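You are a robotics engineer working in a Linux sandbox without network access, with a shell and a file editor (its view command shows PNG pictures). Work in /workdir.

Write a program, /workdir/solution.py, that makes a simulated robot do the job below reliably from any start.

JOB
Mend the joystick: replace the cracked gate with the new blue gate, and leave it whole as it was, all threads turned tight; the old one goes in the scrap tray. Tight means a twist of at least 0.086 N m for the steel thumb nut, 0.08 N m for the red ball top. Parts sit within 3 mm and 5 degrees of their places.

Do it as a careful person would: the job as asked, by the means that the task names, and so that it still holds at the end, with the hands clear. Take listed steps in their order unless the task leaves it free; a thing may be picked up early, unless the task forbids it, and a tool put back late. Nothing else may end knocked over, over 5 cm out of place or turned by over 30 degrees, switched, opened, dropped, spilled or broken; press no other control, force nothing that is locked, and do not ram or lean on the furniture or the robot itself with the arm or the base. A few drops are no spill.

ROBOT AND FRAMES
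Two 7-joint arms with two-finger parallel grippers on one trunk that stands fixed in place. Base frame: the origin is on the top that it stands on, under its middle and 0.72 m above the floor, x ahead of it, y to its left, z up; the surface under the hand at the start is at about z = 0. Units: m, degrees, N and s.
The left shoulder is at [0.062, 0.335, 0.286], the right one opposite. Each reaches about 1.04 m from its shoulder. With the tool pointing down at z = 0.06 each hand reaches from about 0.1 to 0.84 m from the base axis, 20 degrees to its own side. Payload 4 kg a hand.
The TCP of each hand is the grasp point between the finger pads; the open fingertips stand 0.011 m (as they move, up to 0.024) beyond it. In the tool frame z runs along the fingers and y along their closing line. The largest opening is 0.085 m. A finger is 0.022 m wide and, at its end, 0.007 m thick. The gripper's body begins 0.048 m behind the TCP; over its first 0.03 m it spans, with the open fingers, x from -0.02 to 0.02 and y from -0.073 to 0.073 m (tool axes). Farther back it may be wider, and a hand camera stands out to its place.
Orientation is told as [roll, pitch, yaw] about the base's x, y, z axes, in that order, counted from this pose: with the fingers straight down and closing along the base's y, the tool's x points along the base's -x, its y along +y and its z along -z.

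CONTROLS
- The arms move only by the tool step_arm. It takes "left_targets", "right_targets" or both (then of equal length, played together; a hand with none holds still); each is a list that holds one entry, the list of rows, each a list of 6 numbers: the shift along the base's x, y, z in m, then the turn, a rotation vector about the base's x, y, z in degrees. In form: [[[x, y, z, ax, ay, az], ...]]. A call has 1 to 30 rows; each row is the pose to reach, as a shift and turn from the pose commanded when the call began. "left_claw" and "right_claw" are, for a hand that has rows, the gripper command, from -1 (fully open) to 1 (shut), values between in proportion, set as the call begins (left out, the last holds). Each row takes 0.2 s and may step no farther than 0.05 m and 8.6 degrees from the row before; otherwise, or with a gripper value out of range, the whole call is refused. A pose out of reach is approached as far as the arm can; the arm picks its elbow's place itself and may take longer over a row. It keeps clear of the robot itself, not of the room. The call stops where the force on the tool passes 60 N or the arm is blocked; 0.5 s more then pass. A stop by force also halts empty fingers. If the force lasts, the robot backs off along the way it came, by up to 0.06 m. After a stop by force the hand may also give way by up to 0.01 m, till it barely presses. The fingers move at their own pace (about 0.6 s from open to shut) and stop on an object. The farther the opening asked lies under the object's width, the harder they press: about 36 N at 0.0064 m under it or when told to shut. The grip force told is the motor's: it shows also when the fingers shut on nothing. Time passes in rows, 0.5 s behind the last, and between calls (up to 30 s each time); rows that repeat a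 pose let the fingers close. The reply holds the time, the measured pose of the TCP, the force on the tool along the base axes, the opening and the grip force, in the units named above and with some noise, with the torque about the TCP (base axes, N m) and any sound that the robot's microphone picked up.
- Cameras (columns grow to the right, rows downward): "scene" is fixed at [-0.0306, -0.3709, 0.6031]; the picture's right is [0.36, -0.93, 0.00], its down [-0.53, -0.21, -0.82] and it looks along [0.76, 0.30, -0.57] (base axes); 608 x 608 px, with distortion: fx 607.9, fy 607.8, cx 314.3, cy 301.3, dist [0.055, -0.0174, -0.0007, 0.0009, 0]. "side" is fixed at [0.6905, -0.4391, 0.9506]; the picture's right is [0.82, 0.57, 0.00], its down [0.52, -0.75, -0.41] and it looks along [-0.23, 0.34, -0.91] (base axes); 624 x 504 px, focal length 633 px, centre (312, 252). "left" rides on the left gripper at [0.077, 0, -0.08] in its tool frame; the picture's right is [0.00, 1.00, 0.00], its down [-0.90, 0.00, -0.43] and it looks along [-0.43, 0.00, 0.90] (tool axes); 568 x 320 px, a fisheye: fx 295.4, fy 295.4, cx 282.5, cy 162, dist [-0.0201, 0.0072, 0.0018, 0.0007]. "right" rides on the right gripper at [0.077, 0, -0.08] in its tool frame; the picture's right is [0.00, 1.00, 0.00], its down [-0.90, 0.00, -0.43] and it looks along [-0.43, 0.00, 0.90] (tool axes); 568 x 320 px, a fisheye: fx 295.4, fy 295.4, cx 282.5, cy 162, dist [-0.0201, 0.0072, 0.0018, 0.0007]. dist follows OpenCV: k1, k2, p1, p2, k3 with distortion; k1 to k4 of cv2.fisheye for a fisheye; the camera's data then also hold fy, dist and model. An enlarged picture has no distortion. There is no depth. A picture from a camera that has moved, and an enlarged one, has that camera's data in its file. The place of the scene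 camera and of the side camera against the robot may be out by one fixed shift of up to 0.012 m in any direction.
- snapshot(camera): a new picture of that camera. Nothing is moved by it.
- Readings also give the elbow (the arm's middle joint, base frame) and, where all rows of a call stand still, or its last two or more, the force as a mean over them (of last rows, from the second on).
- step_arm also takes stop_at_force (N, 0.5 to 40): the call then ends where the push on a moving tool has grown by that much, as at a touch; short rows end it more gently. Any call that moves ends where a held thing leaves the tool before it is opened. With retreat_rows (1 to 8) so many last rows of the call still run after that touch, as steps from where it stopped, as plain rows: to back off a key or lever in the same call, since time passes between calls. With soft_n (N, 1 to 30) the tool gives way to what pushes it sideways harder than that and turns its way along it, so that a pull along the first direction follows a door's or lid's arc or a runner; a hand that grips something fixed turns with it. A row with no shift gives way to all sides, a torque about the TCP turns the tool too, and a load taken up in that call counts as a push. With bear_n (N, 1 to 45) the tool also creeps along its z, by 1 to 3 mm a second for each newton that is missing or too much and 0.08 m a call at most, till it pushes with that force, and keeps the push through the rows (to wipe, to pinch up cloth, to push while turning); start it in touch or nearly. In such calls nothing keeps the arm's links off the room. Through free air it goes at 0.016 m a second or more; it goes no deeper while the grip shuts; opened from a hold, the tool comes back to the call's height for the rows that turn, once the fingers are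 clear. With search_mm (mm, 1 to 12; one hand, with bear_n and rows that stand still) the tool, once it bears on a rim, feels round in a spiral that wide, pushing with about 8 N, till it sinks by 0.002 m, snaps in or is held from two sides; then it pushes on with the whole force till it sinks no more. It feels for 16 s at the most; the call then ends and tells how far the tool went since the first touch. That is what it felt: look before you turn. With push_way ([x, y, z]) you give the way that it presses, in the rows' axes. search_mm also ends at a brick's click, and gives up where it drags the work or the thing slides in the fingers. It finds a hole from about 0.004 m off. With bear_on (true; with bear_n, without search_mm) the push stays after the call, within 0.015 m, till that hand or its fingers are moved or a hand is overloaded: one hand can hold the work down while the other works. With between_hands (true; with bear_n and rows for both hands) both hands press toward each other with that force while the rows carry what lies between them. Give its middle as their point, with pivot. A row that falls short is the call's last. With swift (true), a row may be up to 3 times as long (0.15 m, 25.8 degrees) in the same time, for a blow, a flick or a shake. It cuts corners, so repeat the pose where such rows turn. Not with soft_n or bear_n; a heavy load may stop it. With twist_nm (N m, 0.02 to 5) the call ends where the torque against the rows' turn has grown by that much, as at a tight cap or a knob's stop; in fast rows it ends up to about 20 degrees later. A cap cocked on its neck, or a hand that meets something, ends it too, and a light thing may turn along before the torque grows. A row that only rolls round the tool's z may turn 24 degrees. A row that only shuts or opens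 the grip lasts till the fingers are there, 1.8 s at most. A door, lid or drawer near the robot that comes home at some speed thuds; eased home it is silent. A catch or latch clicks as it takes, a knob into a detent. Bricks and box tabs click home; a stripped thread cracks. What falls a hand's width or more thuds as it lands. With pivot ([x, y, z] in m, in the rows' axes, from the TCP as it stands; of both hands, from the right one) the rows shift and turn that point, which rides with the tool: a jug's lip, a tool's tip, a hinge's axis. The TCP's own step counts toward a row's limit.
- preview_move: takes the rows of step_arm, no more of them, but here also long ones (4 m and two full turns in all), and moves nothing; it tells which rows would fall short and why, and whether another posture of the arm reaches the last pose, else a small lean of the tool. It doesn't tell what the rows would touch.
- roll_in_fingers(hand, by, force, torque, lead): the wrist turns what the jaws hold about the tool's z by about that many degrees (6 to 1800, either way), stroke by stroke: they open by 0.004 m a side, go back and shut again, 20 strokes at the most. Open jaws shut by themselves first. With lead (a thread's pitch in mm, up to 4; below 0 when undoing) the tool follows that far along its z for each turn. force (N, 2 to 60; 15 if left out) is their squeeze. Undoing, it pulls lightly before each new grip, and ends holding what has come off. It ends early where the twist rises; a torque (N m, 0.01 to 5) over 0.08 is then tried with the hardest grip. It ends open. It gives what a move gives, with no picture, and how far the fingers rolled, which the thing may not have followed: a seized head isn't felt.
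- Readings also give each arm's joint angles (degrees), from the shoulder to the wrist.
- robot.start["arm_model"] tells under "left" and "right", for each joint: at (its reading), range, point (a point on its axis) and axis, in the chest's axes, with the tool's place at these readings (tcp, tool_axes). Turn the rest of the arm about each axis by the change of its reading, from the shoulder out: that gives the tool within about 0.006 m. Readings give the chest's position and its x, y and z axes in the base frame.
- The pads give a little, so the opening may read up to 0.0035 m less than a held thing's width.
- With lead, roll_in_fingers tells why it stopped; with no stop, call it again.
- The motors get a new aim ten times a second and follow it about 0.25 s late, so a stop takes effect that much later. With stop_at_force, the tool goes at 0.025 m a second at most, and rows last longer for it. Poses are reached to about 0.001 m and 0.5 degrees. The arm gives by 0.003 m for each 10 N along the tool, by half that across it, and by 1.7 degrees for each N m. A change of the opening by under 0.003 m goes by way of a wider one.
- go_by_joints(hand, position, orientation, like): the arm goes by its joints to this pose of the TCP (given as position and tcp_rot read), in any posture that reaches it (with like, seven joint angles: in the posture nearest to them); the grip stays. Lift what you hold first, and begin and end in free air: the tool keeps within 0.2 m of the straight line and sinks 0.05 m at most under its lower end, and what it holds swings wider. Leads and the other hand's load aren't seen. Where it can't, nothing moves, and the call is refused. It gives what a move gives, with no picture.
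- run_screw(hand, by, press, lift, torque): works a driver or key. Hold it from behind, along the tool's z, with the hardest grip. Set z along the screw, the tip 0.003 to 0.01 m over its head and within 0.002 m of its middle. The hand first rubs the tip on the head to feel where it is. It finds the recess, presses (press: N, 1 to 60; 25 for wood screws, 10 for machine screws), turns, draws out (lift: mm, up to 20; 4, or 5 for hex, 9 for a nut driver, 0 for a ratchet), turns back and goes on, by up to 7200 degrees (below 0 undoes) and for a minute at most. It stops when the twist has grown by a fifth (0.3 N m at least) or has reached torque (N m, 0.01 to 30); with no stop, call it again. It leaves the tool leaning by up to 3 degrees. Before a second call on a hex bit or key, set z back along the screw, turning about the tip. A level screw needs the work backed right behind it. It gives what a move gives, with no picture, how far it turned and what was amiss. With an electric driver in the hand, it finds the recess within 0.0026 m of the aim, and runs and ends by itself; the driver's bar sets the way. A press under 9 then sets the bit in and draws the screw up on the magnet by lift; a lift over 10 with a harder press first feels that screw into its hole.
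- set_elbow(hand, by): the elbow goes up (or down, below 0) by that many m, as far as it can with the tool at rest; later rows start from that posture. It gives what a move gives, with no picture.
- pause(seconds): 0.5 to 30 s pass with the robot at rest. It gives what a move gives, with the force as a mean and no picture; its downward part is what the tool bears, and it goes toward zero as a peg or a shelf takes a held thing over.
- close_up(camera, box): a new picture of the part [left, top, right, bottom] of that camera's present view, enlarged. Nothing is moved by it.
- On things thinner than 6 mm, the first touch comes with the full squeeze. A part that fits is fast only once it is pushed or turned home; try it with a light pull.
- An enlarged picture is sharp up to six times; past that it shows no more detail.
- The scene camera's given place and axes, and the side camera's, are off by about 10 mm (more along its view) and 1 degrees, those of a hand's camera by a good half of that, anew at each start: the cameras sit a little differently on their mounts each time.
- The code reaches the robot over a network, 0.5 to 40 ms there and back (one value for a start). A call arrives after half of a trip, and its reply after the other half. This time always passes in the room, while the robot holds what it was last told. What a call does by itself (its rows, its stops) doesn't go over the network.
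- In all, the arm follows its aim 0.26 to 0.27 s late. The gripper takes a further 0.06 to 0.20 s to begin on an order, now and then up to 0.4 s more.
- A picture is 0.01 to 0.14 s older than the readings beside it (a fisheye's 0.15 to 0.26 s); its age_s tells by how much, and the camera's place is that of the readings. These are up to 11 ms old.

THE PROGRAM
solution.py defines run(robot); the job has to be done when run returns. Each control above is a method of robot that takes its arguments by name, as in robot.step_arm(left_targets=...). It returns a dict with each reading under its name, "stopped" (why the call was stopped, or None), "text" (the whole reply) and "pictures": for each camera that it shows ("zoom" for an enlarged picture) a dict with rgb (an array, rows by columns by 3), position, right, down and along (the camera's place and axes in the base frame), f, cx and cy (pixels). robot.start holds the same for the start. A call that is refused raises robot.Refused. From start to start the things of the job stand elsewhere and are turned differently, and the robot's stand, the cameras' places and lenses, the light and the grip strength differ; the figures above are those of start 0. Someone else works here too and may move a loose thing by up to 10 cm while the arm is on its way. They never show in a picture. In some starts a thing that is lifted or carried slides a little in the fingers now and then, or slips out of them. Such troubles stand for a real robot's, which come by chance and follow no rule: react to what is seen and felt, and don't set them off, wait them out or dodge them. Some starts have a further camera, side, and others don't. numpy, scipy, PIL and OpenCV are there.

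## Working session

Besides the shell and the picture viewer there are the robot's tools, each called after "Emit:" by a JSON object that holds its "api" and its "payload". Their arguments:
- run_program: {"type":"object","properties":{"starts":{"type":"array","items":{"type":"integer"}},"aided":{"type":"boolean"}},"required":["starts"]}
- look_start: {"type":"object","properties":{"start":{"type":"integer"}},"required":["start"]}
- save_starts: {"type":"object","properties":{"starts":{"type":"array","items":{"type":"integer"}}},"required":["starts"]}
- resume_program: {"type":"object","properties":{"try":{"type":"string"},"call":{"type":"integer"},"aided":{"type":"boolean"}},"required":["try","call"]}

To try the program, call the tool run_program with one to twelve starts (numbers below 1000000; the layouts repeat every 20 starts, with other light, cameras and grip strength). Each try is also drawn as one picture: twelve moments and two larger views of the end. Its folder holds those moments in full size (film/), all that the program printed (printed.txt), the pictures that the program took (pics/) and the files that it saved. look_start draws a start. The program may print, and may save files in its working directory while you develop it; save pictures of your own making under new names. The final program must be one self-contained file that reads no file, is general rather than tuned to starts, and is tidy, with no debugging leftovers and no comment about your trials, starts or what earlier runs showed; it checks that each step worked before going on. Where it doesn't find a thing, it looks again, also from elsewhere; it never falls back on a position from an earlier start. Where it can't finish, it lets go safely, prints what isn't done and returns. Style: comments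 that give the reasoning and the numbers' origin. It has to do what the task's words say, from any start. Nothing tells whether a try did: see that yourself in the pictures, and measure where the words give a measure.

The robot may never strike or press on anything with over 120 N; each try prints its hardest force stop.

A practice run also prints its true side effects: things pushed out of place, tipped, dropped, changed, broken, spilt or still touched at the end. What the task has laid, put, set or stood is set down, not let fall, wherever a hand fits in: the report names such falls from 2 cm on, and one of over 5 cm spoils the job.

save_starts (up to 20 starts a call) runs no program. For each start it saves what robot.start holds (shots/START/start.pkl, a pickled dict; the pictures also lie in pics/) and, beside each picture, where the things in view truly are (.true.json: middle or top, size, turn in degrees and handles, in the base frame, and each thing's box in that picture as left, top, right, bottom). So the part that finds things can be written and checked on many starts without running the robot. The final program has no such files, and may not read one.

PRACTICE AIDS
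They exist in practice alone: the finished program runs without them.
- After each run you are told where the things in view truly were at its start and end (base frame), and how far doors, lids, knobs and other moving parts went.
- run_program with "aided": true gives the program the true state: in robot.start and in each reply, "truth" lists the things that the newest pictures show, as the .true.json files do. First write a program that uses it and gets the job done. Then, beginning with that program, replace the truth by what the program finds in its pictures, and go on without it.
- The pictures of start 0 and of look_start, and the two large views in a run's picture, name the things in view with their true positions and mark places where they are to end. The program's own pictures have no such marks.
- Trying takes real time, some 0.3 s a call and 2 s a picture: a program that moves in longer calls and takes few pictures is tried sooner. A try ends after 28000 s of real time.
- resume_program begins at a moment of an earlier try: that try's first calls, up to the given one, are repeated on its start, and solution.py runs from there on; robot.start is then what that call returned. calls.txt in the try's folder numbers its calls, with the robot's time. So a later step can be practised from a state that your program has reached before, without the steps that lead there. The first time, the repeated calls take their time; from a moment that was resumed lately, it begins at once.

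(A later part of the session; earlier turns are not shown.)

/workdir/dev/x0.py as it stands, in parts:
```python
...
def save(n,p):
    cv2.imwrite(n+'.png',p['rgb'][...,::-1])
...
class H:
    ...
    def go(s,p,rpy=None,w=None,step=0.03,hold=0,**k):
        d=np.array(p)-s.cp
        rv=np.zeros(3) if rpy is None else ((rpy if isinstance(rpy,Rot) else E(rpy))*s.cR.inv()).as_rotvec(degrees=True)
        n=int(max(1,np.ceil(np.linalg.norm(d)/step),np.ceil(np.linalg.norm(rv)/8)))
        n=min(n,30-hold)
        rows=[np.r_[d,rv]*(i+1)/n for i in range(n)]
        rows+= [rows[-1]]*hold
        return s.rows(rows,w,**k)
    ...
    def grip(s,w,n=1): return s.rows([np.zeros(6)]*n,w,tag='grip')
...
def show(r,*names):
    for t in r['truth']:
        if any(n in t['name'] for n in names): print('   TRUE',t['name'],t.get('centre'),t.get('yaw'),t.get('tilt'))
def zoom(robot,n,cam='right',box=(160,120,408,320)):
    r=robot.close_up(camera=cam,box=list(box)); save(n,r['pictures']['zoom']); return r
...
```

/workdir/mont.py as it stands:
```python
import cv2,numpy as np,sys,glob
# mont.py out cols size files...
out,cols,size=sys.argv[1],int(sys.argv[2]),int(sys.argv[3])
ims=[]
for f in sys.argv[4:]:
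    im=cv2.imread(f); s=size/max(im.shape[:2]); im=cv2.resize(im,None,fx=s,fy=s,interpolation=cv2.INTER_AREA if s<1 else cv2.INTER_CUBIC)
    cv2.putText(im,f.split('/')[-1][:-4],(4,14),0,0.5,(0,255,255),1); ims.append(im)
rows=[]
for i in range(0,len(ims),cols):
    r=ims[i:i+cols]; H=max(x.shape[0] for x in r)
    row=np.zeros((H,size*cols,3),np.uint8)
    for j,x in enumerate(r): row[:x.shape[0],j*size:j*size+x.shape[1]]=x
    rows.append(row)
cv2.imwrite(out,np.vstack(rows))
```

```bash
cd /workdir; d=$(ls -d runs/* | tail -1); echo $d; grep -E "pull|lift|TRUE|down|^\[" $d/printed.txt | cut -c1-220 | head -120
```

```text
runs/007_start0
[47.7, 54.1, 64.2, 76.6, -48.3, 78.0, -108.8]
pull t=17.6 p=[0.5953, -0.1594, 0.1116] r=[0.1, -0.1, 15.8] F=[-0.4, 1.0, 0.1] T=[0.03, -0.02, 0.01] o=0.0342 g=35.5 stopped in row 6 (right hand): the force on the tool changed by as much as was asked; the commanded pos
   TRUE red ball top [0.595, -0.16, 0.1] -39.0 0
pull t=32.9 p=[0.5947, -0.1599, 0.1139] r=[0.1, 0.1, 16.3] F=[-4.44, -0.42, -0.8] T=[-0.02, 0.04, -0.03] o=0.0348 g=35.3  
   TRUE red ball top [0.595, -0.16, 0.101] -78.0 0
lift t=34.0 p=[0.5947, -0.1599, 0.1139] r=[0.1, 0.1, 16.4] F=[-1.8, -0.4, 0.2] T=[-0.06, 0.05, 0.03] o=0.0348 g=35.6 stopped in row 3 (right hand): the force on the tool changed by as much as was asked; the commanded pos
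pull t=48.9 p=[0.5954, -0.1596, 0.1129] r=[0.0, -0.4, 15.9] F=[-0.6, 1.0, 0.5] T=[-0.02, 0.04, 0.06] o=0.0336 g=35.7 stopped in row 5 (right hand): the force on the tool changed by as much as was asked; the commanded pos
   TRUE red ball top [0.595, -0.16, 0.102] -118.0 0
pull t=63.8 p=[0.5942, -0.1602, 0.1155] r=[0.3, 0.0, 16.6] F=[-0.7, 1.3, 0.4] T=[-0.04, 0.0, 0.03] o=0.0343 g=35.8 stopped in row 6 (right hand): the force on the tool changed by as much as was asked; the commanded pose 
   TRUE red ball top [0.595, -0.16, 0.103] -157.0 0
pull t=78.9 p=[0.595, -0.1598, 0.1168] r=[0.0, 0.0, 16.4] F=[0.69, 0.94, -5.28] T=[-0.02, 0.0, -0.01] o=0.0348 g=35.4 stopped in row 7 (right hand): the force on the tool changed by as much as was asked; the commanded po
   TRUE red ball top [0.595, -0.16, 0.104] 162.0 0
pull t=95.0 p=[0.5943, -0.16, 0.1169] r=[-0.1, -0.1, 16.4] F=[0.19, 0.98, -4.0] T=[-0.02, 0.03, -0.03] o=0.0333 g=35.5 stopped in row 7 (right hand): the force on the tool changed by as much as was asked; the commanded p
   TRUE red ball top [0.595, -0.16, 0.105] 122.0 0
pull t=109.7 p=[0.5952, -0.1609, 0.1211] r=[0.0, -0.2, 16.5] F=[-0.14, 0.22, -0.22] T=[-0.03, 0.03, 0.02] o=0.0345 g=36.2  
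   TRUE red ball top [0.595, -0.161, 0.108] 83.0 0
lift t=113.5 p=[0.5956, -0.1605, 0.1513] r=[0.1, -0.3, 16.5] F=[0.3, -0.1, -0.6] T=[0.04, 0.04, 0.0] o=0.0345 g=35.7  
down t=122.4 p=[0.4008, -0.3192, 0.0359] r=[0.0, -0.2, -90.2] F=[-0.5, -0.3, 0.9] T=[-0.01, 0.0, -0.01] o=0.0345 g=35.4 stopped in row 8 (right hand): the force on the tool changed by as much as was asked; the commanded 
   TRUE red ball top [0.401, -0.319, 0.023] -24.0 0
down t=140.9 p=[0.4588, -0.3212, 0.0399] r=[-0.1, 0.3, -89.8] F=[-0.1, 0.4, 0.0] T=[0.01, -0.04, 0.02] o=0.0145 g=36.2 stopped in row 7 (right hand): the force on the tool changed by as much as was asked; the commanded p
   TRUE white dust sleeve [0.459, -0.319, 0.021] 24.0 0
[46.7, 57.5, 73.1, 78.6, -54.8, 82.8, -128.7]
pull t=160.8 p=[0.5961, -0.2003, 0.0799] r=[0.3, -0.1, -13.4] F=[0.1, -1.7, -0.4] T=[-0.05, 0.02, -0.03] o=0.0193 g=36.0 stopped in row 4 (right hand): the force on the tool changed by as much as was asked; the commanded
   TRUE steel thumb nut [0.596, -0.2, 0.06] -49.0 0
   TRUE steel thumb nut [0.594, -0.12, 0.059] 1.0 0
pull t=175.0 p=[0.5956, -0.2, 0.0813] r=[0.3, -0.3, -13.1] F=[0.4, -3.3, -0.2] T=[-0.13, -0.05, -0.03] o=0.0191 g=35.6 stopped in row 5 (right hand): the force on the tool changed by as much as was asked; the commanded p
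   TRUE steel thumb nut [0.596, -0.2, 0.06] -86.0 0
   TRUE steel thumb nut [0.594, -0.12, 0.059] 1.0 0
pull t=189.8 p=[0.593, -0.1995, 0.0838] r=[0.2, 0.0, -13.4] F=[0.74, -0.22, -5.99] T=[-0.01, 0.05, -0.02] o=0.0191 g=36.0 stopped in row 7 (right hand): the force on the tool changed by as much as was asked; the commande
   TRUE steel thumb nut [0.596, -0.2, 0.061] -122.0 0
   TRUE steel thumb nut [0.594, -0.12, 0.059] 1.0 0
pull t=204.2 p=[0.5959, -0.1999, 0.0844] r=[0.1, -0.1, -13.3] F=[0.8, -0.3, -0.2] T=[-0.04, -0.04, 0.01] o=0.0193 g=36.1 stopped in row 5 (right hand): the force on the tool changed by as much as was asked; the commanded
   TRUE steel thumb nut [0.596, -0.2, 0.062] -158.0 0
   TRUE steel thumb nut [0.594, -0.12, 0.059] 1.0 0
pull t=219.1 p=[0.594, -0.1997, 0.0848] r=[0.3, 0.1, -13.1] F=[-0.4, 1.8, 0.0] T=[0.02, -0.01, 0.05] o=0.0189 g=35.8 stopped in row 5 (right hand): the force on the tool changed by as much as was asked; the commanded pos
   TRUE steel thumb nut [0.595, -0.2, 0.063] 166.0 0
   TRUE steel thumb nut [0.594, -0.12, 0.059] 1.0 0
pull t=233.6 p=[0.595, -0.2, 0.0856] r=[0.1, 0.1, -13.3] F=[-0.8, 1.0, -1.0] T=[-0.02, 0.05, -0.03] o=0.0191 g=35.5 stopped in row 6 (right hand): the force on the tool changed by as much as was asked; the commanded pose
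   TRUE steel thumb nut [0.595, -0.2, 0.063] 129.0 0
   TRUE steel thumb nut [0.594, -0.12, 0.059] 1.0 0
pull t=248.4 p=[0.5948, -0.2004, 0.09] r=[0.1, 0.2, -13.3] F=[0.1, 0.19, -0.06] T=[-0.01, 0.02, -0.03] o=0.0193 g=36.3  
   TRUE steel thumb nut [0.596, -0.2, 0.066] 93.0 0
   TRUE steel thumb nut [0.594, -0.12, 0.059] 1.0 0
lift t=252.0 p=[0.5957, -0.1988, 0.1203] r=[0.1, 0.1, -13.3] F=[0.6, 0.0, -0.3] T=[0.02, 0.03, -0.04] o=0.0193 g=35.7  
down t=259.2 p=[0.5197, -0.32, 0.0366] r=[0.0, 0.1, -90.2] F=[-0.3, -0.1, 0.4] T=[0.02, 0.01, -0.01] o=0.0193 g=36.1 stopped in row 6 (right hand): the force on the tool changed by as much as was asked; the commanded pos
   TRUE steel thumb nut [0.52, -0.32, 0.013] 16.0 0
   TRUE steel thumb nut [0.594, -0.12, 0.059] 1.0 0
[51.9, 58.2, 70.5, 72.8, -53.7, 83.4, -126.4]
pull t=279.3 p=[0.5946, -0.12, 0.0806] r=[0.0, -0.3, 0.4] F=[-2.1, 0.6, 0.0] T=[-0.06, 0.06, 0.0] o=0.0191 g=36.2 stopped in row 6 (right hand): the force on the tool changed by as much as was asked; the commanded pose n
   TRUE steel thumb nut [0.52, -0.32, 0.013] 16.0 0
   TRUE steel thumb nut [0.594, -0.12, 0.06] -37.0 0
pull t=293.5 p=[0.5947, -0.1202, 0.0813] r=[0.0, -0.4, 0.6] F=[2.6, 0.6, -0.5] T=[0.09, 0.02, 0.0] o=0.0191 g=36.1 stopped in row 4 (right hand): the force on the tool changed by as much as was asked; the commanded pose 
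   TRUE steel thumb nut [0.52, -0.32, 0.013] 16.0 0
   TRUE steel thumb nut [0.594, -0.12, 0.06] -72.0 0
pull t=308.2 p=[0.5929, -0.1199, 0.0824] r=[-0.1, -0.3, 0.4] F=[0.68, 0.42, -6.22] T=[-0.02, 0.07, 0.05] o=0.0192 g=36.0 stopped in row 7 (right hand): the force on the tool changed by as much as was asked; the commanded
   TRUE steel thumb nut [0.52, -0.32, 0.013] 16.0 0
   TRUE steel thumb nut [0.594, -0.12, 0.061] -108.0 0
pull t=322.8 p=[0.5943, -0.1199, 0.0845] r=[-0.2, -0.6, 0.4] F=[-1.8, 0.1, -0.8] T=[0.0, 0.0, 0.05] o=0.0194 g=35.7 stopped in row 6 (right hand): the force on the tool changed by as much as was asked; the commanded pose
   TRUE steel thumb nut [0.52, -0.32, 0.013] 16.0 0
   TRUE steel thumb nut [0.594, -0.12, 0.062] -145.0 0
pull t=337.1 p=[0.5934, -0.1198, 0.0849] r=[0.0, -0.5, 0.9] F=[-1.9, 2.1, -1.1] T=[0.0, 0.03, -0.03] o=0.0188 g=35.9 stopped in row 4 (right hand): the force on the tool changed by as much as was asked; the commanded pos
   TRUE steel thumb nut [0.52, -0.32, 0.013] 16.0 0
   TRUE steel thumb nut [0.594, -0.12, 0.063] -180.0 0
pull t=352.6 p=[0.5954, -0.1197, 0.0851] r=[-0.2, -0.8, 0.4] F=[-0.2, -1.0, -0.5] T=[-0.02, -0.02, 0.0] o=0.0191 g=35.3 stopped in row 5 (right hand): the force on the tool changed by as much as was asked; the commanded 
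   TRUE steel thumb nut [0.52, -0.32, 0.013] 16.0 0
   TRUE steel thumb nut [0.594, -0.12, 0.063] 143.0 0
pull t=367.9 p=[0.593, -0.1205, 0.0885] r=[-0.1, -0.5, 0.9] F=[-1.85, 2.29, -0.66] T=[0.03, -0.01, -0.02] o=0.0191 g=35.7  
   TRUE steel thumb nut [0.52, -0.32, 0.013] 16.0 0
   TRUE steel thumb nut [0.594, -0.121, 0.066] 108.0 1
lift t=371.4 p=[0.5928, -0.1207, 0.1196] r=[-0.2, -0.6, 0.7] F=[-0.7, 0.4, -0.2] T=[-0.01, -0.02, 0.0] o=0.0191 g=35.9  
down t=379.2 p=[0.5687, -0.3209, 0.0355] r=[-0.1, 0.5, -90.2] F=[1.5, -0.6, 0.2] T=[-0.03, 0.02, -0.03] o=0.0191 g=35.9 stopped in row 6 (right hand): the force on the tool changed by as much as was asked; the commanded 
   TRUE steel thumb nut [0.52, -0.32, 0.013] 16.0 0
   TRUE steel thumb nut [0.569, -0.321, 0.013] 17.0 0
```

```bash
cd /workdir; d=runs/007_start0; python3 mont.py pics/a.png 3 568 $d/{a1,a2,a3,n0,n1,a4}.png
```

```text
(no output)
```

View /workdir/pics/a.png

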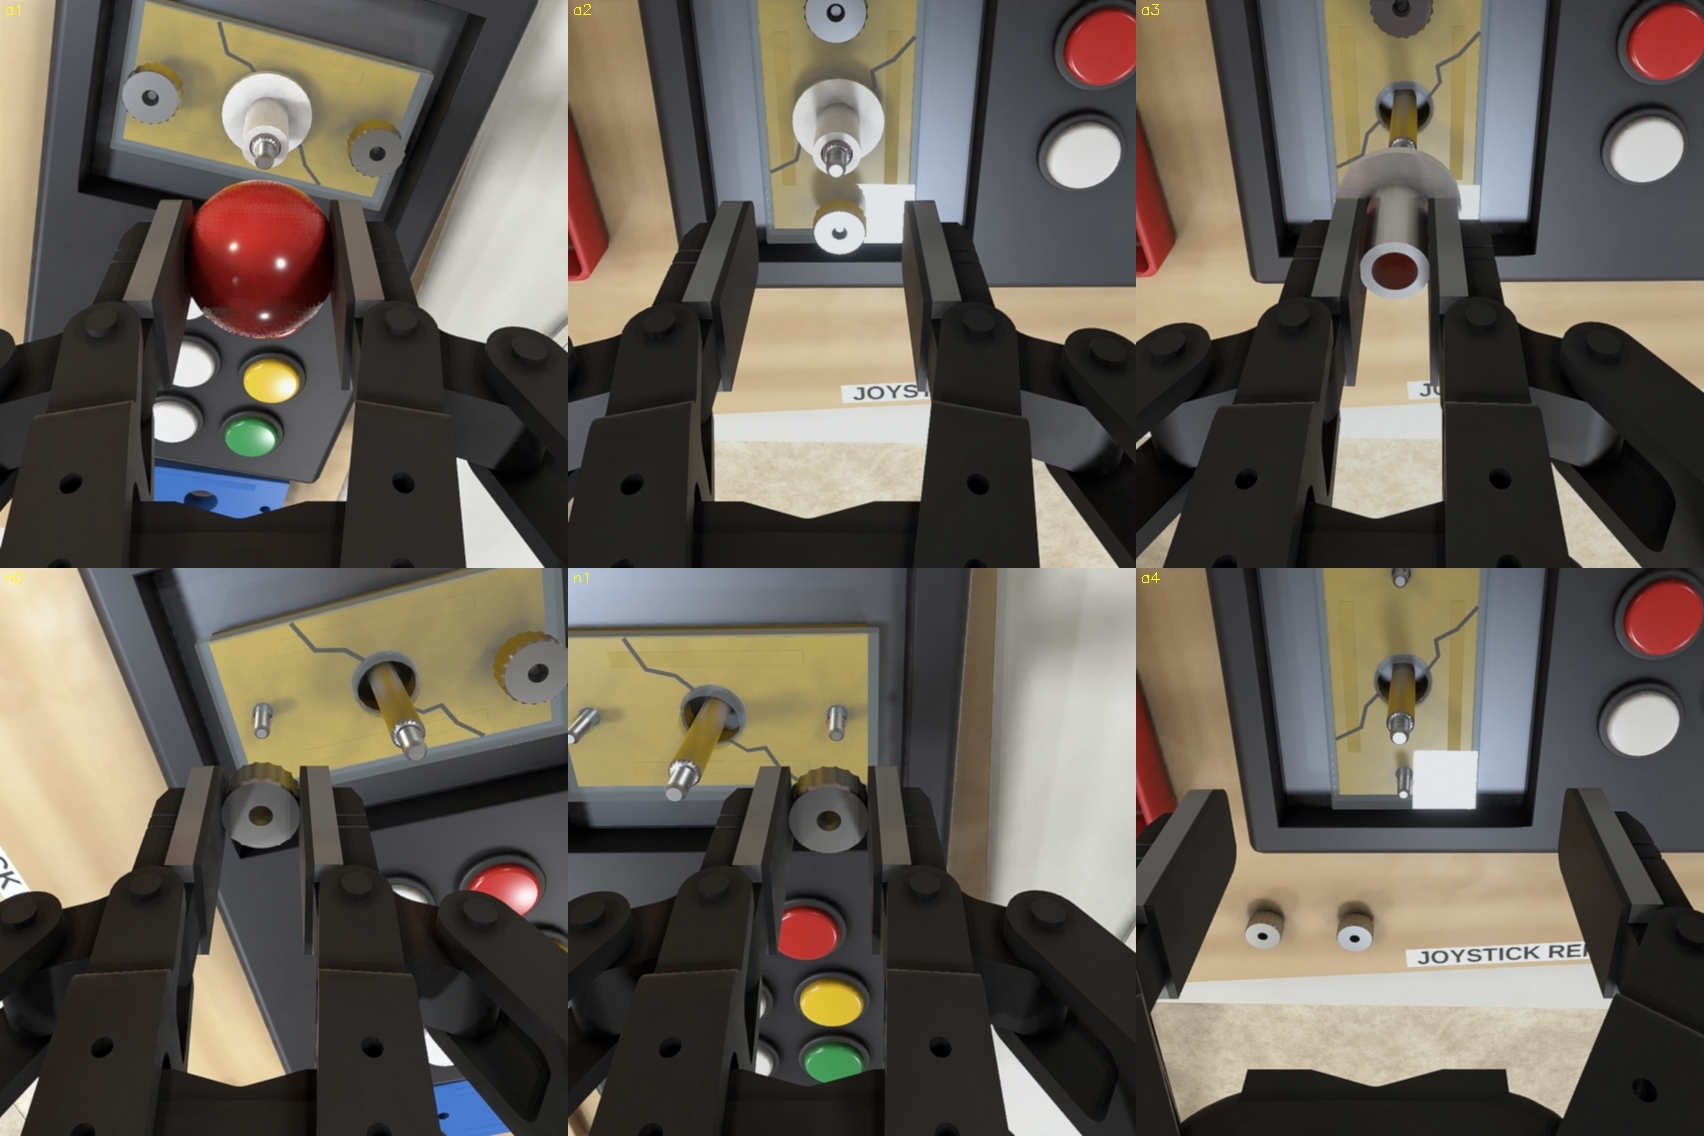

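```bash
cd /workdir; cat > truth.py <<'E'
import json,glob,pickle,numpy as np
def truth(s):
    T={}
    for f in glob.glob(f'/workdir/shots/{s}/pics/*.true.json'):
        for t in json.load(open(f))['things']:
            T[t['name']]=t
    return T
if __name__=='__main__':
  for s in range(20):
    T=truth(s)
    g=T['blue gate']; a=np.radians(g['yaw']); R=np.array([[np.cos(a),np.sin(a)],[-np.sin(a),np.cos(a)]])
    Bc=np.array(g['centre'][:2])-R.T@[0.215,0.06]
    out=f"{s:2d} B{np.round(Bc,3)} {g['yaw']:.0f} |"
    for n in ['joystick case','scrap tray','leaflet']:
        t=T[n]; r=R@(np.array(t['centre'][:2])-Bc)
        out+=f" {n[:5]} ({r[0]:.3f},{r[1]:.3f}) {t['yaw']-g['yaw']:.0f}"
    d=np.array(g['centre'][:2])-[0.06,-0.33]
    st=pickle.load(open(f'shots/{s}/start.pkl','rb'))
    print(out,'D %.3f rad %.0f'%(np.linalg.norm(d),np.degrees(np.arctan2(d[1],d[0]))),'L',np.round(st['left_position'],2),'R',np.round(st['right_position'],2),st['right_joint angles'][2::4], [n for n in T if 'shirt' in n or 'board' in n].__len__())
E
python3 truth.py
cat >> dev/x0.py <<'E'
def tip(w): return 0.011+np.sqrt(0.0575**2-(0.037-(0.0853-w)/2)**2)-0.044
def lean(az,psi): return Rot.from_euler('z',az,degrees=True)*Rot.from_euler('y',-psi,degrees=True)*Rot.from_euler('z',180,degrees=True)
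R0=np.diag([-1.,1,-1])
def lean_tcp(c,az,psi,w,zlow):
    R=lean(az,psi).as_matrix()@R0
    return np.array([c[0],c[1],zlow])-R@[-0.011,0,tip(w)]
E
cat > dev/e1.py <<'E'
def run(robot):
    h=H(robot)
    g=T(robot.start,'blue gate')[0]; c=np.array(g['centre']); yaw=g['yaw']
    h.go([0.55,-0.25,0.25],[0,0,-120])
    h.go([0.6,-0.25,0.22],lean(10,0))
    p=lean_tcp(c,10,45,0.054,0.0165)
    h.go(p+[-0.03,-0.01,0.06],lean(10,45)); print(h.last['right_joint angles'])
    zoom(robot,'a0',box=(100,0,468,320))
    az=yaw+90-35
    h.go(lean_tcp(c,az,54,0.054,0.05),lean(az,54)); print(h.last['right_joint angles'])
    zoom(robot,'a1')
    h.go(lean_tcp(c,az,54,0.054,0.0165),step=0.004,stop_at_force=6); print(h.last['right_joint angles'])
    zoom(robot,'a2')
    for w in (0.075,0.07,0.065,0.06,0.0):
        h.grip(w); show(h.last,'blue')
    zoom(robot,'a3')
    h.go(h.cp+[0,0,0.05],step=0.01); show(h.last,'blue')
    zoom(robot,'a4')
    r=robot.snapshot(camera='scene'); save('a5',r['pictures']['scene'])
E
cat dev/x0.py dev/e1.py > solution.py
```

```text
 0 B[ 0.655 -0.206] 5 | joyst (0.012,0.047) -4 scrap (-0.225,0.040) 0 leafl (-0.053,0.374) -18 D 0.829 rad 14 L [0.45 0.08 0.33] R [ 0.46 -0.3   0.35] [-81.6, 144.6] 2
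 1 B[ 0.625 -0.192] 6 | joyst (0.021,0.027) 7 scrap (-0.225,0.043) 0 leafl (0.129,0.309) -9 D 0.804 rad 16 L [0.45 0.07 0.37] R [ 0.46 -0.39  0.37] [64.1, -153.4] 2
 2 B[ 0.697 -0.201] 1 | joyst (-0.020,0.008) -3 scrap (-0.225,0.041) 0 leafl (0.000,0.353) 14 D 0.873 rad 13 L [0.54 0.07 0.31] R [ 0.42 -0.35  0.33] [77.2, 139.2] 2
 3 B[ 0.631 -0.205] 0 | joyst (-0.002,-0.036) 5 scrap (-0.225,0.038) 0 leafl (-0.106,0.350) 3 D 0.807 rad 13 L [ 0.46 -0.02  0.37] R [ 0.45 -0.43  0.36] [79.2, -140.1] 2
 4 B[ 0.651 -0.201] -1 | joyst (0.002,0.008) -3 scrap (-0.225,0.039) 0 leafl (0.029,0.389) 12 D 0.828 rad 13 L [0.46 0.06 0.37] R [ 0.42 -0.4   0.33] [66.9, -154.1] 2
 5 B[ 0.659 -0.195] 1 | joyst (-0.002,0.039) -3 scrap (-0.225,0.038) 0 leafl (-0.041,0.339) 12 D 0.837 rad 14 L [0.54 0.06 0.31] R [ 0.49 -0.47  0.34] [63.9, -138.8] 1
 6 B[ 0.667 -0.199] 0 | joyst (-0.013,0.042) 2 scrap (-0.225,0.037) 0 leafl (-0.023,0.377) 10 D 0.844 rad 13 L [0.45 0.09 0.27] R [ 0.44 -0.33  0.32] [-92.8, 139.0] 2
 7 B[ 0.625 -0.195] 3 | joyst (0.013,-0.030) -11 scrap (-0.225,0.040) 0 leafl (0.010,0.355) -12 D 0.804 rad 15 L [0.54 0.01 0.3 ] R [ 0.26 -0.75  0.26] [-8.7, -119.1] 1
 8 B[ 0.623 -0.199] -1 | joyst (-0.008,0.049) 1 scrap (-0.225,0.037) 0 leafl (-0.070,0.345) 11 D 0.801 rad 13 L [0.54 0.09 0.27] R [ 0.43 -0.34  0.3 ] [78.3, 135.7] 2
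 9 B[ 0.651 -0.198] -1 | joyst (-0.000,0.029) 0 scrap (-0.225,0.037) 0 leafl (-0.005,0.377) -1 D 0.829 rad 13 L [0.54 0.08 0.3 ] R [ 0.37 -0.27  0.33] [71.7, 130.4] 1
10 B[ 0.662 -0.164] 12 | joyst (0.019,-0.032) 9 scrap (-0.224,0.038) 0 leafl (0.096,0.334) -7 D 0.844 rad 19 L [0.46 0.07 0.37] R [ 0.38 -0.39  0.32] [66.8, 138.4] 1
11 B[ 0.669 -0.193] 3 | joyst (0.014,0.013) 4 scrap (-0.225,0.040) 0 leafl (0.012,0.357) -18 D 0.847 rad 14 L [0.46 0.02 0.37] R [ 0.45 -0.39  0.26] [82.3, -136.1] 2
12 B[ 0.646 -0.159] 10 | joyst (0.013,-0.010) 18 scrap (-0.225,0.040) 0 leafl (0.070,0.337) -10 D 0.831 rad 19 L [0.46 0.   0.37] R [ 0.36 -0.29  0.36] [65.8, 132.8] 2
13 B[ 0.642 -0.189] 2 | joyst (-0.008,0.005) 2 scrap (-0.225,0.036) 0 leafl (-0.028,0.339) -20 D 0.822 rad 15 L [0.46 0.05 0.37] R [ 0.41 -0.36  0.32] [75.2, 139.3] 2
14 B[ 0.635 -0.182] 4 | joyst (0.030,-0.032) -4 scrap (0.041,0.171) 114 leafl (0.060,0.360) -4 D 0.816 rad 16 L [0.45 0.09 0.29] R [ 0.38 -0.26  0.35] [76.0, 131.4] 2
15 B[ 0.64  -0.181] 5 | joyst (0.025,-0.013) 6 scrap (-0.225,0.043) 0 leafl (0.072,0.345) 12 D 0.821 rad 16 L [0.46 0.03 0.37] R [ 0.34 -0.31  0.36] [62.9, 147.4] 1
16 B[ 0.683 -0.193] 6 | joyst (-0.015,-0.002) 2 scrap (-0.225,0.042) 0 leafl (0.042,0.332) -9 D 0.859 rad 15 L [0.46 0.02 0.37] R [ 0.46 -0.36  0.27] [61.2, -155.1] 2
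17 B[ 0.656 -0.193] 4 | joyst (0.025,-0.010) 12 scrap (-0.224,0.043) 0 leafl (-0.052,0.358) -17 D 0.833 rad 15 L [0.46 0.   0.37] R [ 0.4  -0.37  0.34] [74.0, 144.1] 1
18 B[ 0.63  -0.213] 2 | joyst (0.009,-0.030) -10 scrap (-0.225,0.040) 0 leafl (0.051,0.334) 16 D 0.804 rad 13 L [ 0.46 -0.04  0.37] R [ 0.42 -0.46  0.32] [53.4, -146.7] 2
19 B[ 0.633 -0.191] 3 | joyst (0.004,0.020) 4 scrap (-0.225,0.040) 0 leafl (0.066,0.309) 4 D 0.813 rad 15 L [0.46 0.01 0.37] R [ 0.52 -0.47  0.26] [50.0, -141.7] 2
```

Emit:
{"api": "run_program", "payload": {"starts": [2,16,1], "aided": true}}

```text
start 2: the program ran to its end; ended at 21 s after 17 calls; force stops 0; side effects: as gate is still touched; picture: runs/008_start2/film.png
truly, at the start (base frame, m): joystick case middle [0.677, -0.193, 0.05], turned -2.0 degrees; blue gate middle [0.911, -0.137, 0.02], turned 1.0 degrees; clear gate cover middle [0.609, -0.191, 0.05], turned -2.0 degrees; white dust sleeve middle [0.609, -0.191, 0.067], turned -2.0 degrees; steel thumb nut middle [0.608, -0.231, 0.059], turned -2.0 degrees; steel thumb nut middle [0.611, -0.151, 0.059], turned -2.0 degrees; red ball top middle [0.609, -0.191, 0.099], turned -2.0 degrees; cracked gate middle [0.609, -0.191, 0.042], turned -2.0 degrees; scrap top [0.471, -0.164, 0.011], turned 1.0 degrees; leaflet middle [0.691, 0.152, 0.133], turned 15.0 degrees; scrap tray middle [0.471, -0.164, 0.02], turned 1.0 degrees; orange t-shirt middle [0.231, 0.008, 0.028]; joystick repair board middle [0.697, -0.2, 0.008], turned 1.0 degrees
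truly, at the end (base frame, m): joystick case middle [0.677, -0.193, 0.05], turned -2.0 degrees; blue gate middle [0.913, -0.13, 0.068], turned -32.0 degrees; clear gate cover middle [0.609, -0.191, 0.05], turned -2.0 degrees; white dust sleeve middle [0.609, -0.191, 0.067], turned -2.0 degrees; steel thumb nut middle [0.608, -0.231, 0.059], turned -2.0 degrees; steel thumb nut middle [0.611, -0.151, 0.059], turned -2.0 degrees; red ball top middle [0.609, -0.191, 0.099], turned -2.0 degrees; cracked gate middle [0.609, -0.191, 0.042], turned -2.0 degrees; scrap top [0.471, -0.164, 0.011], turned 1.0 degrees; joystick repair board middle [0.697, -0.2, 0.008], turned 1.0 degrees; leaflet middle [0.691, 0.152, 0.133], turned 15.0 degrees; folded purple t-shirt middle [1.176, 0.014, 0.01], turned -1.0 degrees; folded purple t-shirt middle [1.181, 0.02, 0.031], turned 1.0 degrees; scrap tray middle [0.471, -0.164, 0.02], turned 1.0 degrees; orange t-shirt middle [0.231, 0.008, 0.028]
 t=3.6 p=[0.5486, -0.2495, 0.2522] r=[0.0, -0.2, -120.2] F=[0.2, -0.1, -0.6] T=[-0.05, -0.03, -0.02] o=0.0849 g=0.0  
 t=5.5 p=[0.5973, -0.2483, 0.2196] r=[-0.1, 0.1, -170.0] F=[-0.3, 0.1, -0.3] T=[0.02, -0.06, -0.01] o=0.0849 g=0.2  
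 t=8.4 p=[0.8729, -0.1456, 0.0981] r=[-0.1, 45.0, -170.2] F=[0.5, 0.4, -0.5] T=[0.01, 0.0, -0.02] o=0.0849 g=0.2  
[175.0, -64.2, 142.9, 68.1, 85.5, 24.7, -62.4]
 t=11.2 p=[0.9051, -0.1448, 0.0706] r=[0.3, 54.0, -123.9] F=[-0.5, -0.4, 0.0] T=[-0.01, -0.01, 0.03] o=0.0849 g=0.0  
[163.1, -97.1, 77.5, 34.8, 64.1, 51.8, 53.0]
 t=13.6 p=[0.9053, -0.1445, 0.0359] r=[0.2, 54.0, -124.0] F=[0.2, -0.6, 0.1] T=[-0.01, 0.02, -0.01] o=0.0849 g=0.1  
[163.7, -99.9, 77.3, 33.2, 63.9, 50.4, 56.2]
grip t=14.6 p=[0.9058, -0.1455, 0.0372] r=[0.5, 54.0, -123.7] F=[0.73, -0.62, 1.04] T=[-0.08, -0.08, 0.04] o=0.0756 g=1.4  
   TRUE blue gate [0.91, -0.135, 0.02] 0.0 0
grip t=15.5 p=[0.9052, -0.1453, 0.0372] r=[0.1, 53.8, -124.1] F=[1.29, -0.8, 2.4] T=[-0.06, -0.07, -0.03] o=0.0708 g=1.3  
   TRUE blue gate [0.908, -0.133, 0.02] -2.0 0
grip t=16.4 p=[0.9052, -0.1452, 0.038] r=[0.3, 53.9, -123.8] F=[0.42, -0.71, 3.17] T=[-0.04, -0.05, 0.03] o=0.0658 g=2.7  
   TRUE blue gate [0.909, -0.133, 0.02] -7.0 0
grip t=18.1 p=[0.9045, -0.1448, 0.034] r=[0.3, 54.1, -123.6] F=[0.56, -0.79, 4.05] T=[0.0, 0.02, 0.05] o=0.0618 g=0.0 stopped in row 1 (right hand): the held thing left the tool; the commanded pose is now the measured one stopped in row 1 (right hand): the held thing left the tool; the commanded pose is now the measured one
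   TRUE blue gate [0.913, -0.13, 0.02] -22.0 0
grip t=19.6 p=[0.9044, -0.1454, 0.0356] r=[0.7, 54.2, -123.3] F=[-0.46, -0.28, 1.53] T=[-0.01, -0.07, -0.01] o=0.0541 g=40.5  
   TRUE blue gate [0.914, -0.131, 0.02] -32.0 0
 t=21.1 p=[0.9036, -0.1445, 0.0836] r=[0.5, 54.1, -123.4] F=[-0.2, -0.2, -0.8] T=[0.01, 0.01, -0.02] o=0.0541 g=40.5  
   TRUE blue gate [0.913, -0.13, 0.068] -32.0 0

start 16: the program ran to its end; ended at 12 s after 17 calls; force stops 0; side effects: none; picture: runs/008_start16/film.png
truly, at the start (base frame, m): joystick case middle [0.669, -0.197, 0.05], turned 8.0 degrees; blue gate middle [0.891, -0.111, 0.02], turned 6.0 degrees; clear gate cover middle [0.602, -0.206, 0.05], turned 8.0 degrees; white dust sleeve middle [0.602, -0.206, 0.067], turned 8.0 degrees; steel thumb nut middle [0.607, -0.246, 0.059], turned 8.0 degrees; steel thumb nut middle [0.596, -0.167, 0.059], turned 8.0 degrees; red ball top middle [0.602, -0.206, 0.099], turned 8.0 degrees; cracked gate middle [0.602, -0.206, 0.042], turned 8.0 degrees; scrap top [0.455, -0.175, 0.011], turned 6.0 degrees; scrap tray middle [0.455, -0.175, 0.02], turned 6.0 degrees; leaflet middle [0.691, 0.141, 0.133], turned -3.0 degrees; joystick repair board middle [0.683, -0.192, 0.008], turned 6.0 degrees; orange t-shirt middle [0.181, 0.008, 0.028]
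truly, at the end (base frame, m): joystick case middle [0.669, -0.197, 0.05], turned 8.0 degrees; blue gate middle [0.891, -0.111, 0.02], turned 6.0 degrees; clear gate cover middle [0.602, -0.206, 0.05], turned 8.0 degrees; white dust sleeve middle [0.602, -0.206, 0.067], turned 8.0 degrees; steel thumb nut middle [0.607, -0.246, 0.059], turned 8.0 degrees; steel thumb nut middle [0.596, -0.167, 0.059], turned 8.0 degrees; red ball top middle [0.602, -0.206, 0.099], turned 8.0 degrees; cracked gate middle [0.602, -0.206, 0.042], turned 8.0 degrees; scrap top [0.455, -0.175, 0.011], turned 6.0 degrees; scrap tray middle [0.455, -0.175, 0.02], turned 6.0 degrees; joystick repair board middle [0.683, -0.192, 0.008], turned 6.0 degrees; leaflet middle [0.691, 0.141, 0.133], turned -3.0 degrees; orange t-shirt middle [0.181, 0.008, 0.028]
right hand out of reach, approached as far as the arm can: row 8 (row 8: joint 6, 7 at its end (1 is at the shoulder); short by 0.007 m and 5.0 degrees)
 t=3.0 p=[0.4995, -0.3075, 0.2628] r=[0.2, 0.0, -55.2] F=[0.2, -0.5, 0.5] T=[0.0, 0.01, -0.01] o=0.0852 g=0.0  right hand out of reach, approached as far as the arm can: row 1 (row 1: joint 6, 7 at its end (1 is at the shoulder); short by 0.009 m and 7.0 degrees)
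 t=3.8 p=[0.4994, -0.3076, 0.2616] r=[0.1, 0.0, -55.2] F=[-1.2, -0.3, 0.9] T=[-0.01, 0.0, -0.02] o=0.0852 g=0.0  right hand out of reach, approached as far as the arm can: row 1 (row 1: joint 6, 7 at its end (1 is at the shoulder); short by 0.026 m and 7.0 degrees)
[44.1, 68.9, 120.2, 91.8, -65.2, 117.3, -175.6]
 t=4.7 p=[0.5001, -0.3086, 0.2602] r=[0.6, 0.2, -55.2] F=[0.5, 0.7, -0.3] T=[-0.01, 0.0, -0.03] o=0.0852 g=0.0  right hand out of reach, approached as far as the arm can: row 1 (row 1: joint 6, 7 at its end (1 is at the shoulder); short by 0.029 m and 5.0 degrees)
[43.9, 68.8, 120.0, 92.2, -65.5, 117.1, -175.4]
 t=5.5 p=[0.5029, -0.3071, 0.2583] r=[0.6, 0.2, -55.2] F=[-0.2, 0.0, 0.0] T=[0.02, 0.01, -0.03] o=0.0852 g=0.1  right hand out of reach, approached as far as the arm can: row 1 (row 1: joint 6, 7 at its end (1 is at the shoulder); short by 0.014 m and 0.0 degrees)
[43.9, 69.1, 119.7, 91.9, -66.0, 117.1, -175.9]
grip t=6.6 p=[0.5029, -0.3071, 0.2582] r=[0.6, 0.2, -55.2] F=[-0.06, -0.22, -0.2] T=[-0.04, -0.01, 0.0] o=0.0753 g=0.1  
   TRUE blue gate [0.891, -0.111, 0.02] 6.0 0
grip t=7.6 p=[0.5029, -0.3071, 0.2582] r=[0.6, 0.2, -55.2] F=[0.04, 0.01, -0.12] T=[0.03, 0.0, 0.02] o=0.0701 g=0.0  
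   TRUE blue gate [0.891, -0.111, 0.02] 6.0 0
grip t=8.5 p=[0.5029, -0.3071, 0.2582] r=[0.6, 0.2, -55.2] F=[-0.16, 0.03, -0.12] T=[0.0, 0.01, 0.01] o=0.0652 g=0.0  
   TRUE blue gate [0.891, -0.111, 0.02] 6.0 0
grip t=9.5 p=[0.5029, -0.3071, 0.2582] r=[0.6, 0.2, -55.2] F=[-0.03, -0.11, -0.14] T=[-0.01, 0.03, 0.01] o=0.0602 g=0.2  
   TRUE blue gate [0.891, -0.111, 0.02] 6.0 0
grip t=10.9 p=[0.5029, -0.3071, 0.2582] r=[0.6, 0.2, -55.2] F=[-0.14, -0.17, -0.15] T=[-0.01, -0.01, 0.01] o=0.0 g=34.5  
   TRUE blue gate [0.891, -0.111, 0.02] 6.0 0
 t=11.9 p=[0.5018, -0.3083, 0.2672] r=[0.8, -0.3, -54.7] F=[0.2, -0.7, 0.5] T=[0.01, 0.01, -0.02] o=0.0 g=34.0  right hand out of reach, approached as far as the arm can: row 2 (row 2: joint 6, 7 at its end (1 is at the shoulder); short by 0.011 m and 0.0 degrees)
   TRUE blue gate [0.891, -0.111, 0.02] 6.0 0

start 1: the program ran to its end; ended at 12 s after 17 calls; force stops 0; side effects: none; picture: runs/008_start1/film.png
truly, at the start (base frame, m): joystick case middle [0.643, -0.163, 0.05], turned 13.0 degrees; blue gate middle [0.833, -0.11, 0.02], turned 6.0 degrees; clear gate cover middle [0.577, -0.179, 0.05], turned 13.0 degrees; white dust sleeve middle [0.577, -0.179, 0.067], turned 13.0 degrees; steel thumb nut middle [0.586, -0.217, 0.059], turned 13.0 degrees; steel thumb nut middle [0.568, -0.14, 0.059], turned 13.0 degrees; red ball top middle [0.577, -0.179, 0.099], turned 13.0 degrees; cracked gate middle [0.577, -0.179, 0.042], turned 13.0 degrees; scrap top [0.397, -0.173, 0.011], turned 6.0 degrees; leaflet middle [0.721, 0.129, 0.133], turned -3.0 degrees; scrap tray middle [0.397, -0.173, 0.02], turned 6.0 degrees; orange t-shirt middle [0.181, 0.008, 0.028]; joystick repair board middle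 [0.625, -0.19, 0.008], turned 6.0 degrees
truly, at the end (base frame, m): joystick case middle [0.643, -0.163, 0.05], turned 13.0 degrees; blue gate middle [0.833, -0.11, 0.02], turned 6.0 degrees; clear gate cover middle [0.577, -0.179, 0.05], turned 13.0 degrees; white dust sleeve middle [0.577, -0.179, 0.067], turned 13.0 degrees; steel thumb nut middle [0.586, -0.217, 0.059], turned 13.0 degrees; steel thumb nut middle [0.568, -0.14, 0.059], turned 13.0 degrees; red ball top middle [0.577, -0.179, 0.099], turned 13.0 degrees; cracked gate middle [0.577, -0.179, 0.042], turned 13.0 degrees; scrap top [0.397, -0.173, 0.011], turned 6.0 degrees; scrap tray middle [0.397, -0.173, 0.02], turned 6.0 degrees; joystick repair board middle [0.625, -0.19, 0.008], turned 6.0 degrees; leaflet middle [0.721, 0.129, 0.133], turned -3.0 degrees; orange t-shirt middle [0.181, 0.008, 0.028]
.0853 g=0.1  right hand out of reach, approached as far as the arm can: row 7 (row 7: joint 6, 7 at its end (1 is at the shoulder); short by 0.005 m and 3.0 degrees)
 t=2.8 p=[0.5, -0.3287, 0.3132] r=[0.1, -0.3, -53.3] F=[-0.1, -0.5, -0.5] T=[-0.01, 0.01, 0.0] o=0.0853 g=0.0  right hand out of reach, approached as far as the arm can: row 1 (row 1: joint 6, 7 at its end (1 is at the shoulder); short by 0.011 m and 8.0 degrees)
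 t=3.6 p=[0.5, -0.3287, 0.3133] r=[0.1, -0.3, -53.3] F=[-0.2, 0.2, 0.1] T=[0.03, -0.04, -0.02] o=0.0853 g=0.0  right hand out of reach, approached as far as the arm can: row 1 (row 1: joint 6, 7 at its end (1 is at the shoulder); short by 0.026 m and 7.0 degrees)
[42.2, 61.3, 118.6, 85.0, -60.3, 117.1, -175.6]
 t=4.4 p=[0.5004, -0.3274, 0.3112] r=[0.6, 0.0, -53.3] F=[0.0, 0.4, -0.1] T=[-0.02, -0.01, 0.0] o=0.0853 g=0.0  right hand out of reach, approached as far as the arm can: row 1 (row 1: joint 6, 7 at its end (1 is at the shoulder); short by 0.027 m and 5.0 degrees)
[42.2, 61.3, 118.4, 85.5, -60.6, 117.0, -175.6]
 t=5.3 p=[0.505, -0.3258, 0.3056] r=[0.5, 0.0, -53.3] F=[0.1, 0.3, 0.7] T=[0.0, -0.01, 0.01] o=0.0853 g=0.1  right hand out of reach, approached as far as the arm can: row 1 (row 1: joint 6, 7 at its end (1 is at the shoulder); short by 0.009 m and 0.0 degrees)
[41.7, 62.6, 118.7, 85.4, -62.0, 117.6, -175.7]
grip t=6.3 p=[0.505, -0.3258, 0.3056] r=[0.5, 0.0, -53.3] F=[0.04, 0.33, -0.21] T=[0.0, 0.01, 0.03] o=0.0753 g=0.1  
   TRUE blue gate [0.833, -0.11, 0.02] 6.0 0
grip t=7.3 p=[0.505, -0.3258, 0.3056] r=[0.5, 0.0, -53.3] F=[-0.28, -0.4, 0.22] T=[-0.02, -0.02, -0.02] o=0.0702 g=0.0  
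   TRUE blue gate [0.833, -0.11, 0.02] 6.0 0
grip t=8.2 p=[0.505, -0.3258, 0.3056] r=[0.5, 0.0, -53.3] F=[0.4, -0.22, -0.13] T=[-0.02, 0.0, 0.0] o=0.0649 g=0.0  
   TRUE blue gate [0.833, -0.11, 0.02] 6.0 0
grip t=9.2 p=[0.5049, -0.3257, 0.3055] r=[0.7, -0.5, -53.3] F=[-0.03, -0.04, -0.03] T=[-0.03, 0.02, -0.03] o=0.0604 g=0.1  
   TRUE blue gate [0.833, -0.11, 0.02] 6.0 0
grip t=10.6 p=[0.5049, -0.3257, 0.3054] r=[0.7, -0.5, -53.3] F=[0.23, 0.06, -0.13] T=[0.01, 0.03, 0.02] o=0.0001 g=25.0  
   TRUE blue gate [0.833, -0.11, 0.02] 6.0 0
 t=11.6 p=[0.5034, -0.326, 0.3142] r=[0.8, -0.5, -52.8] F=[0.4, 0.0, 0.8] T=[0.0, -0.01, 0.0] o=0.0001 g=25.4  right hand out of reach, approached as far as the arm can: row 2 (row 2: joint 6, 7 at its end (1 is at the shoulder); short by 0.011 m and 0.0 degrees)
   TRUE blue gate [0.833, -0.11, 0.02] 6.0 0
```

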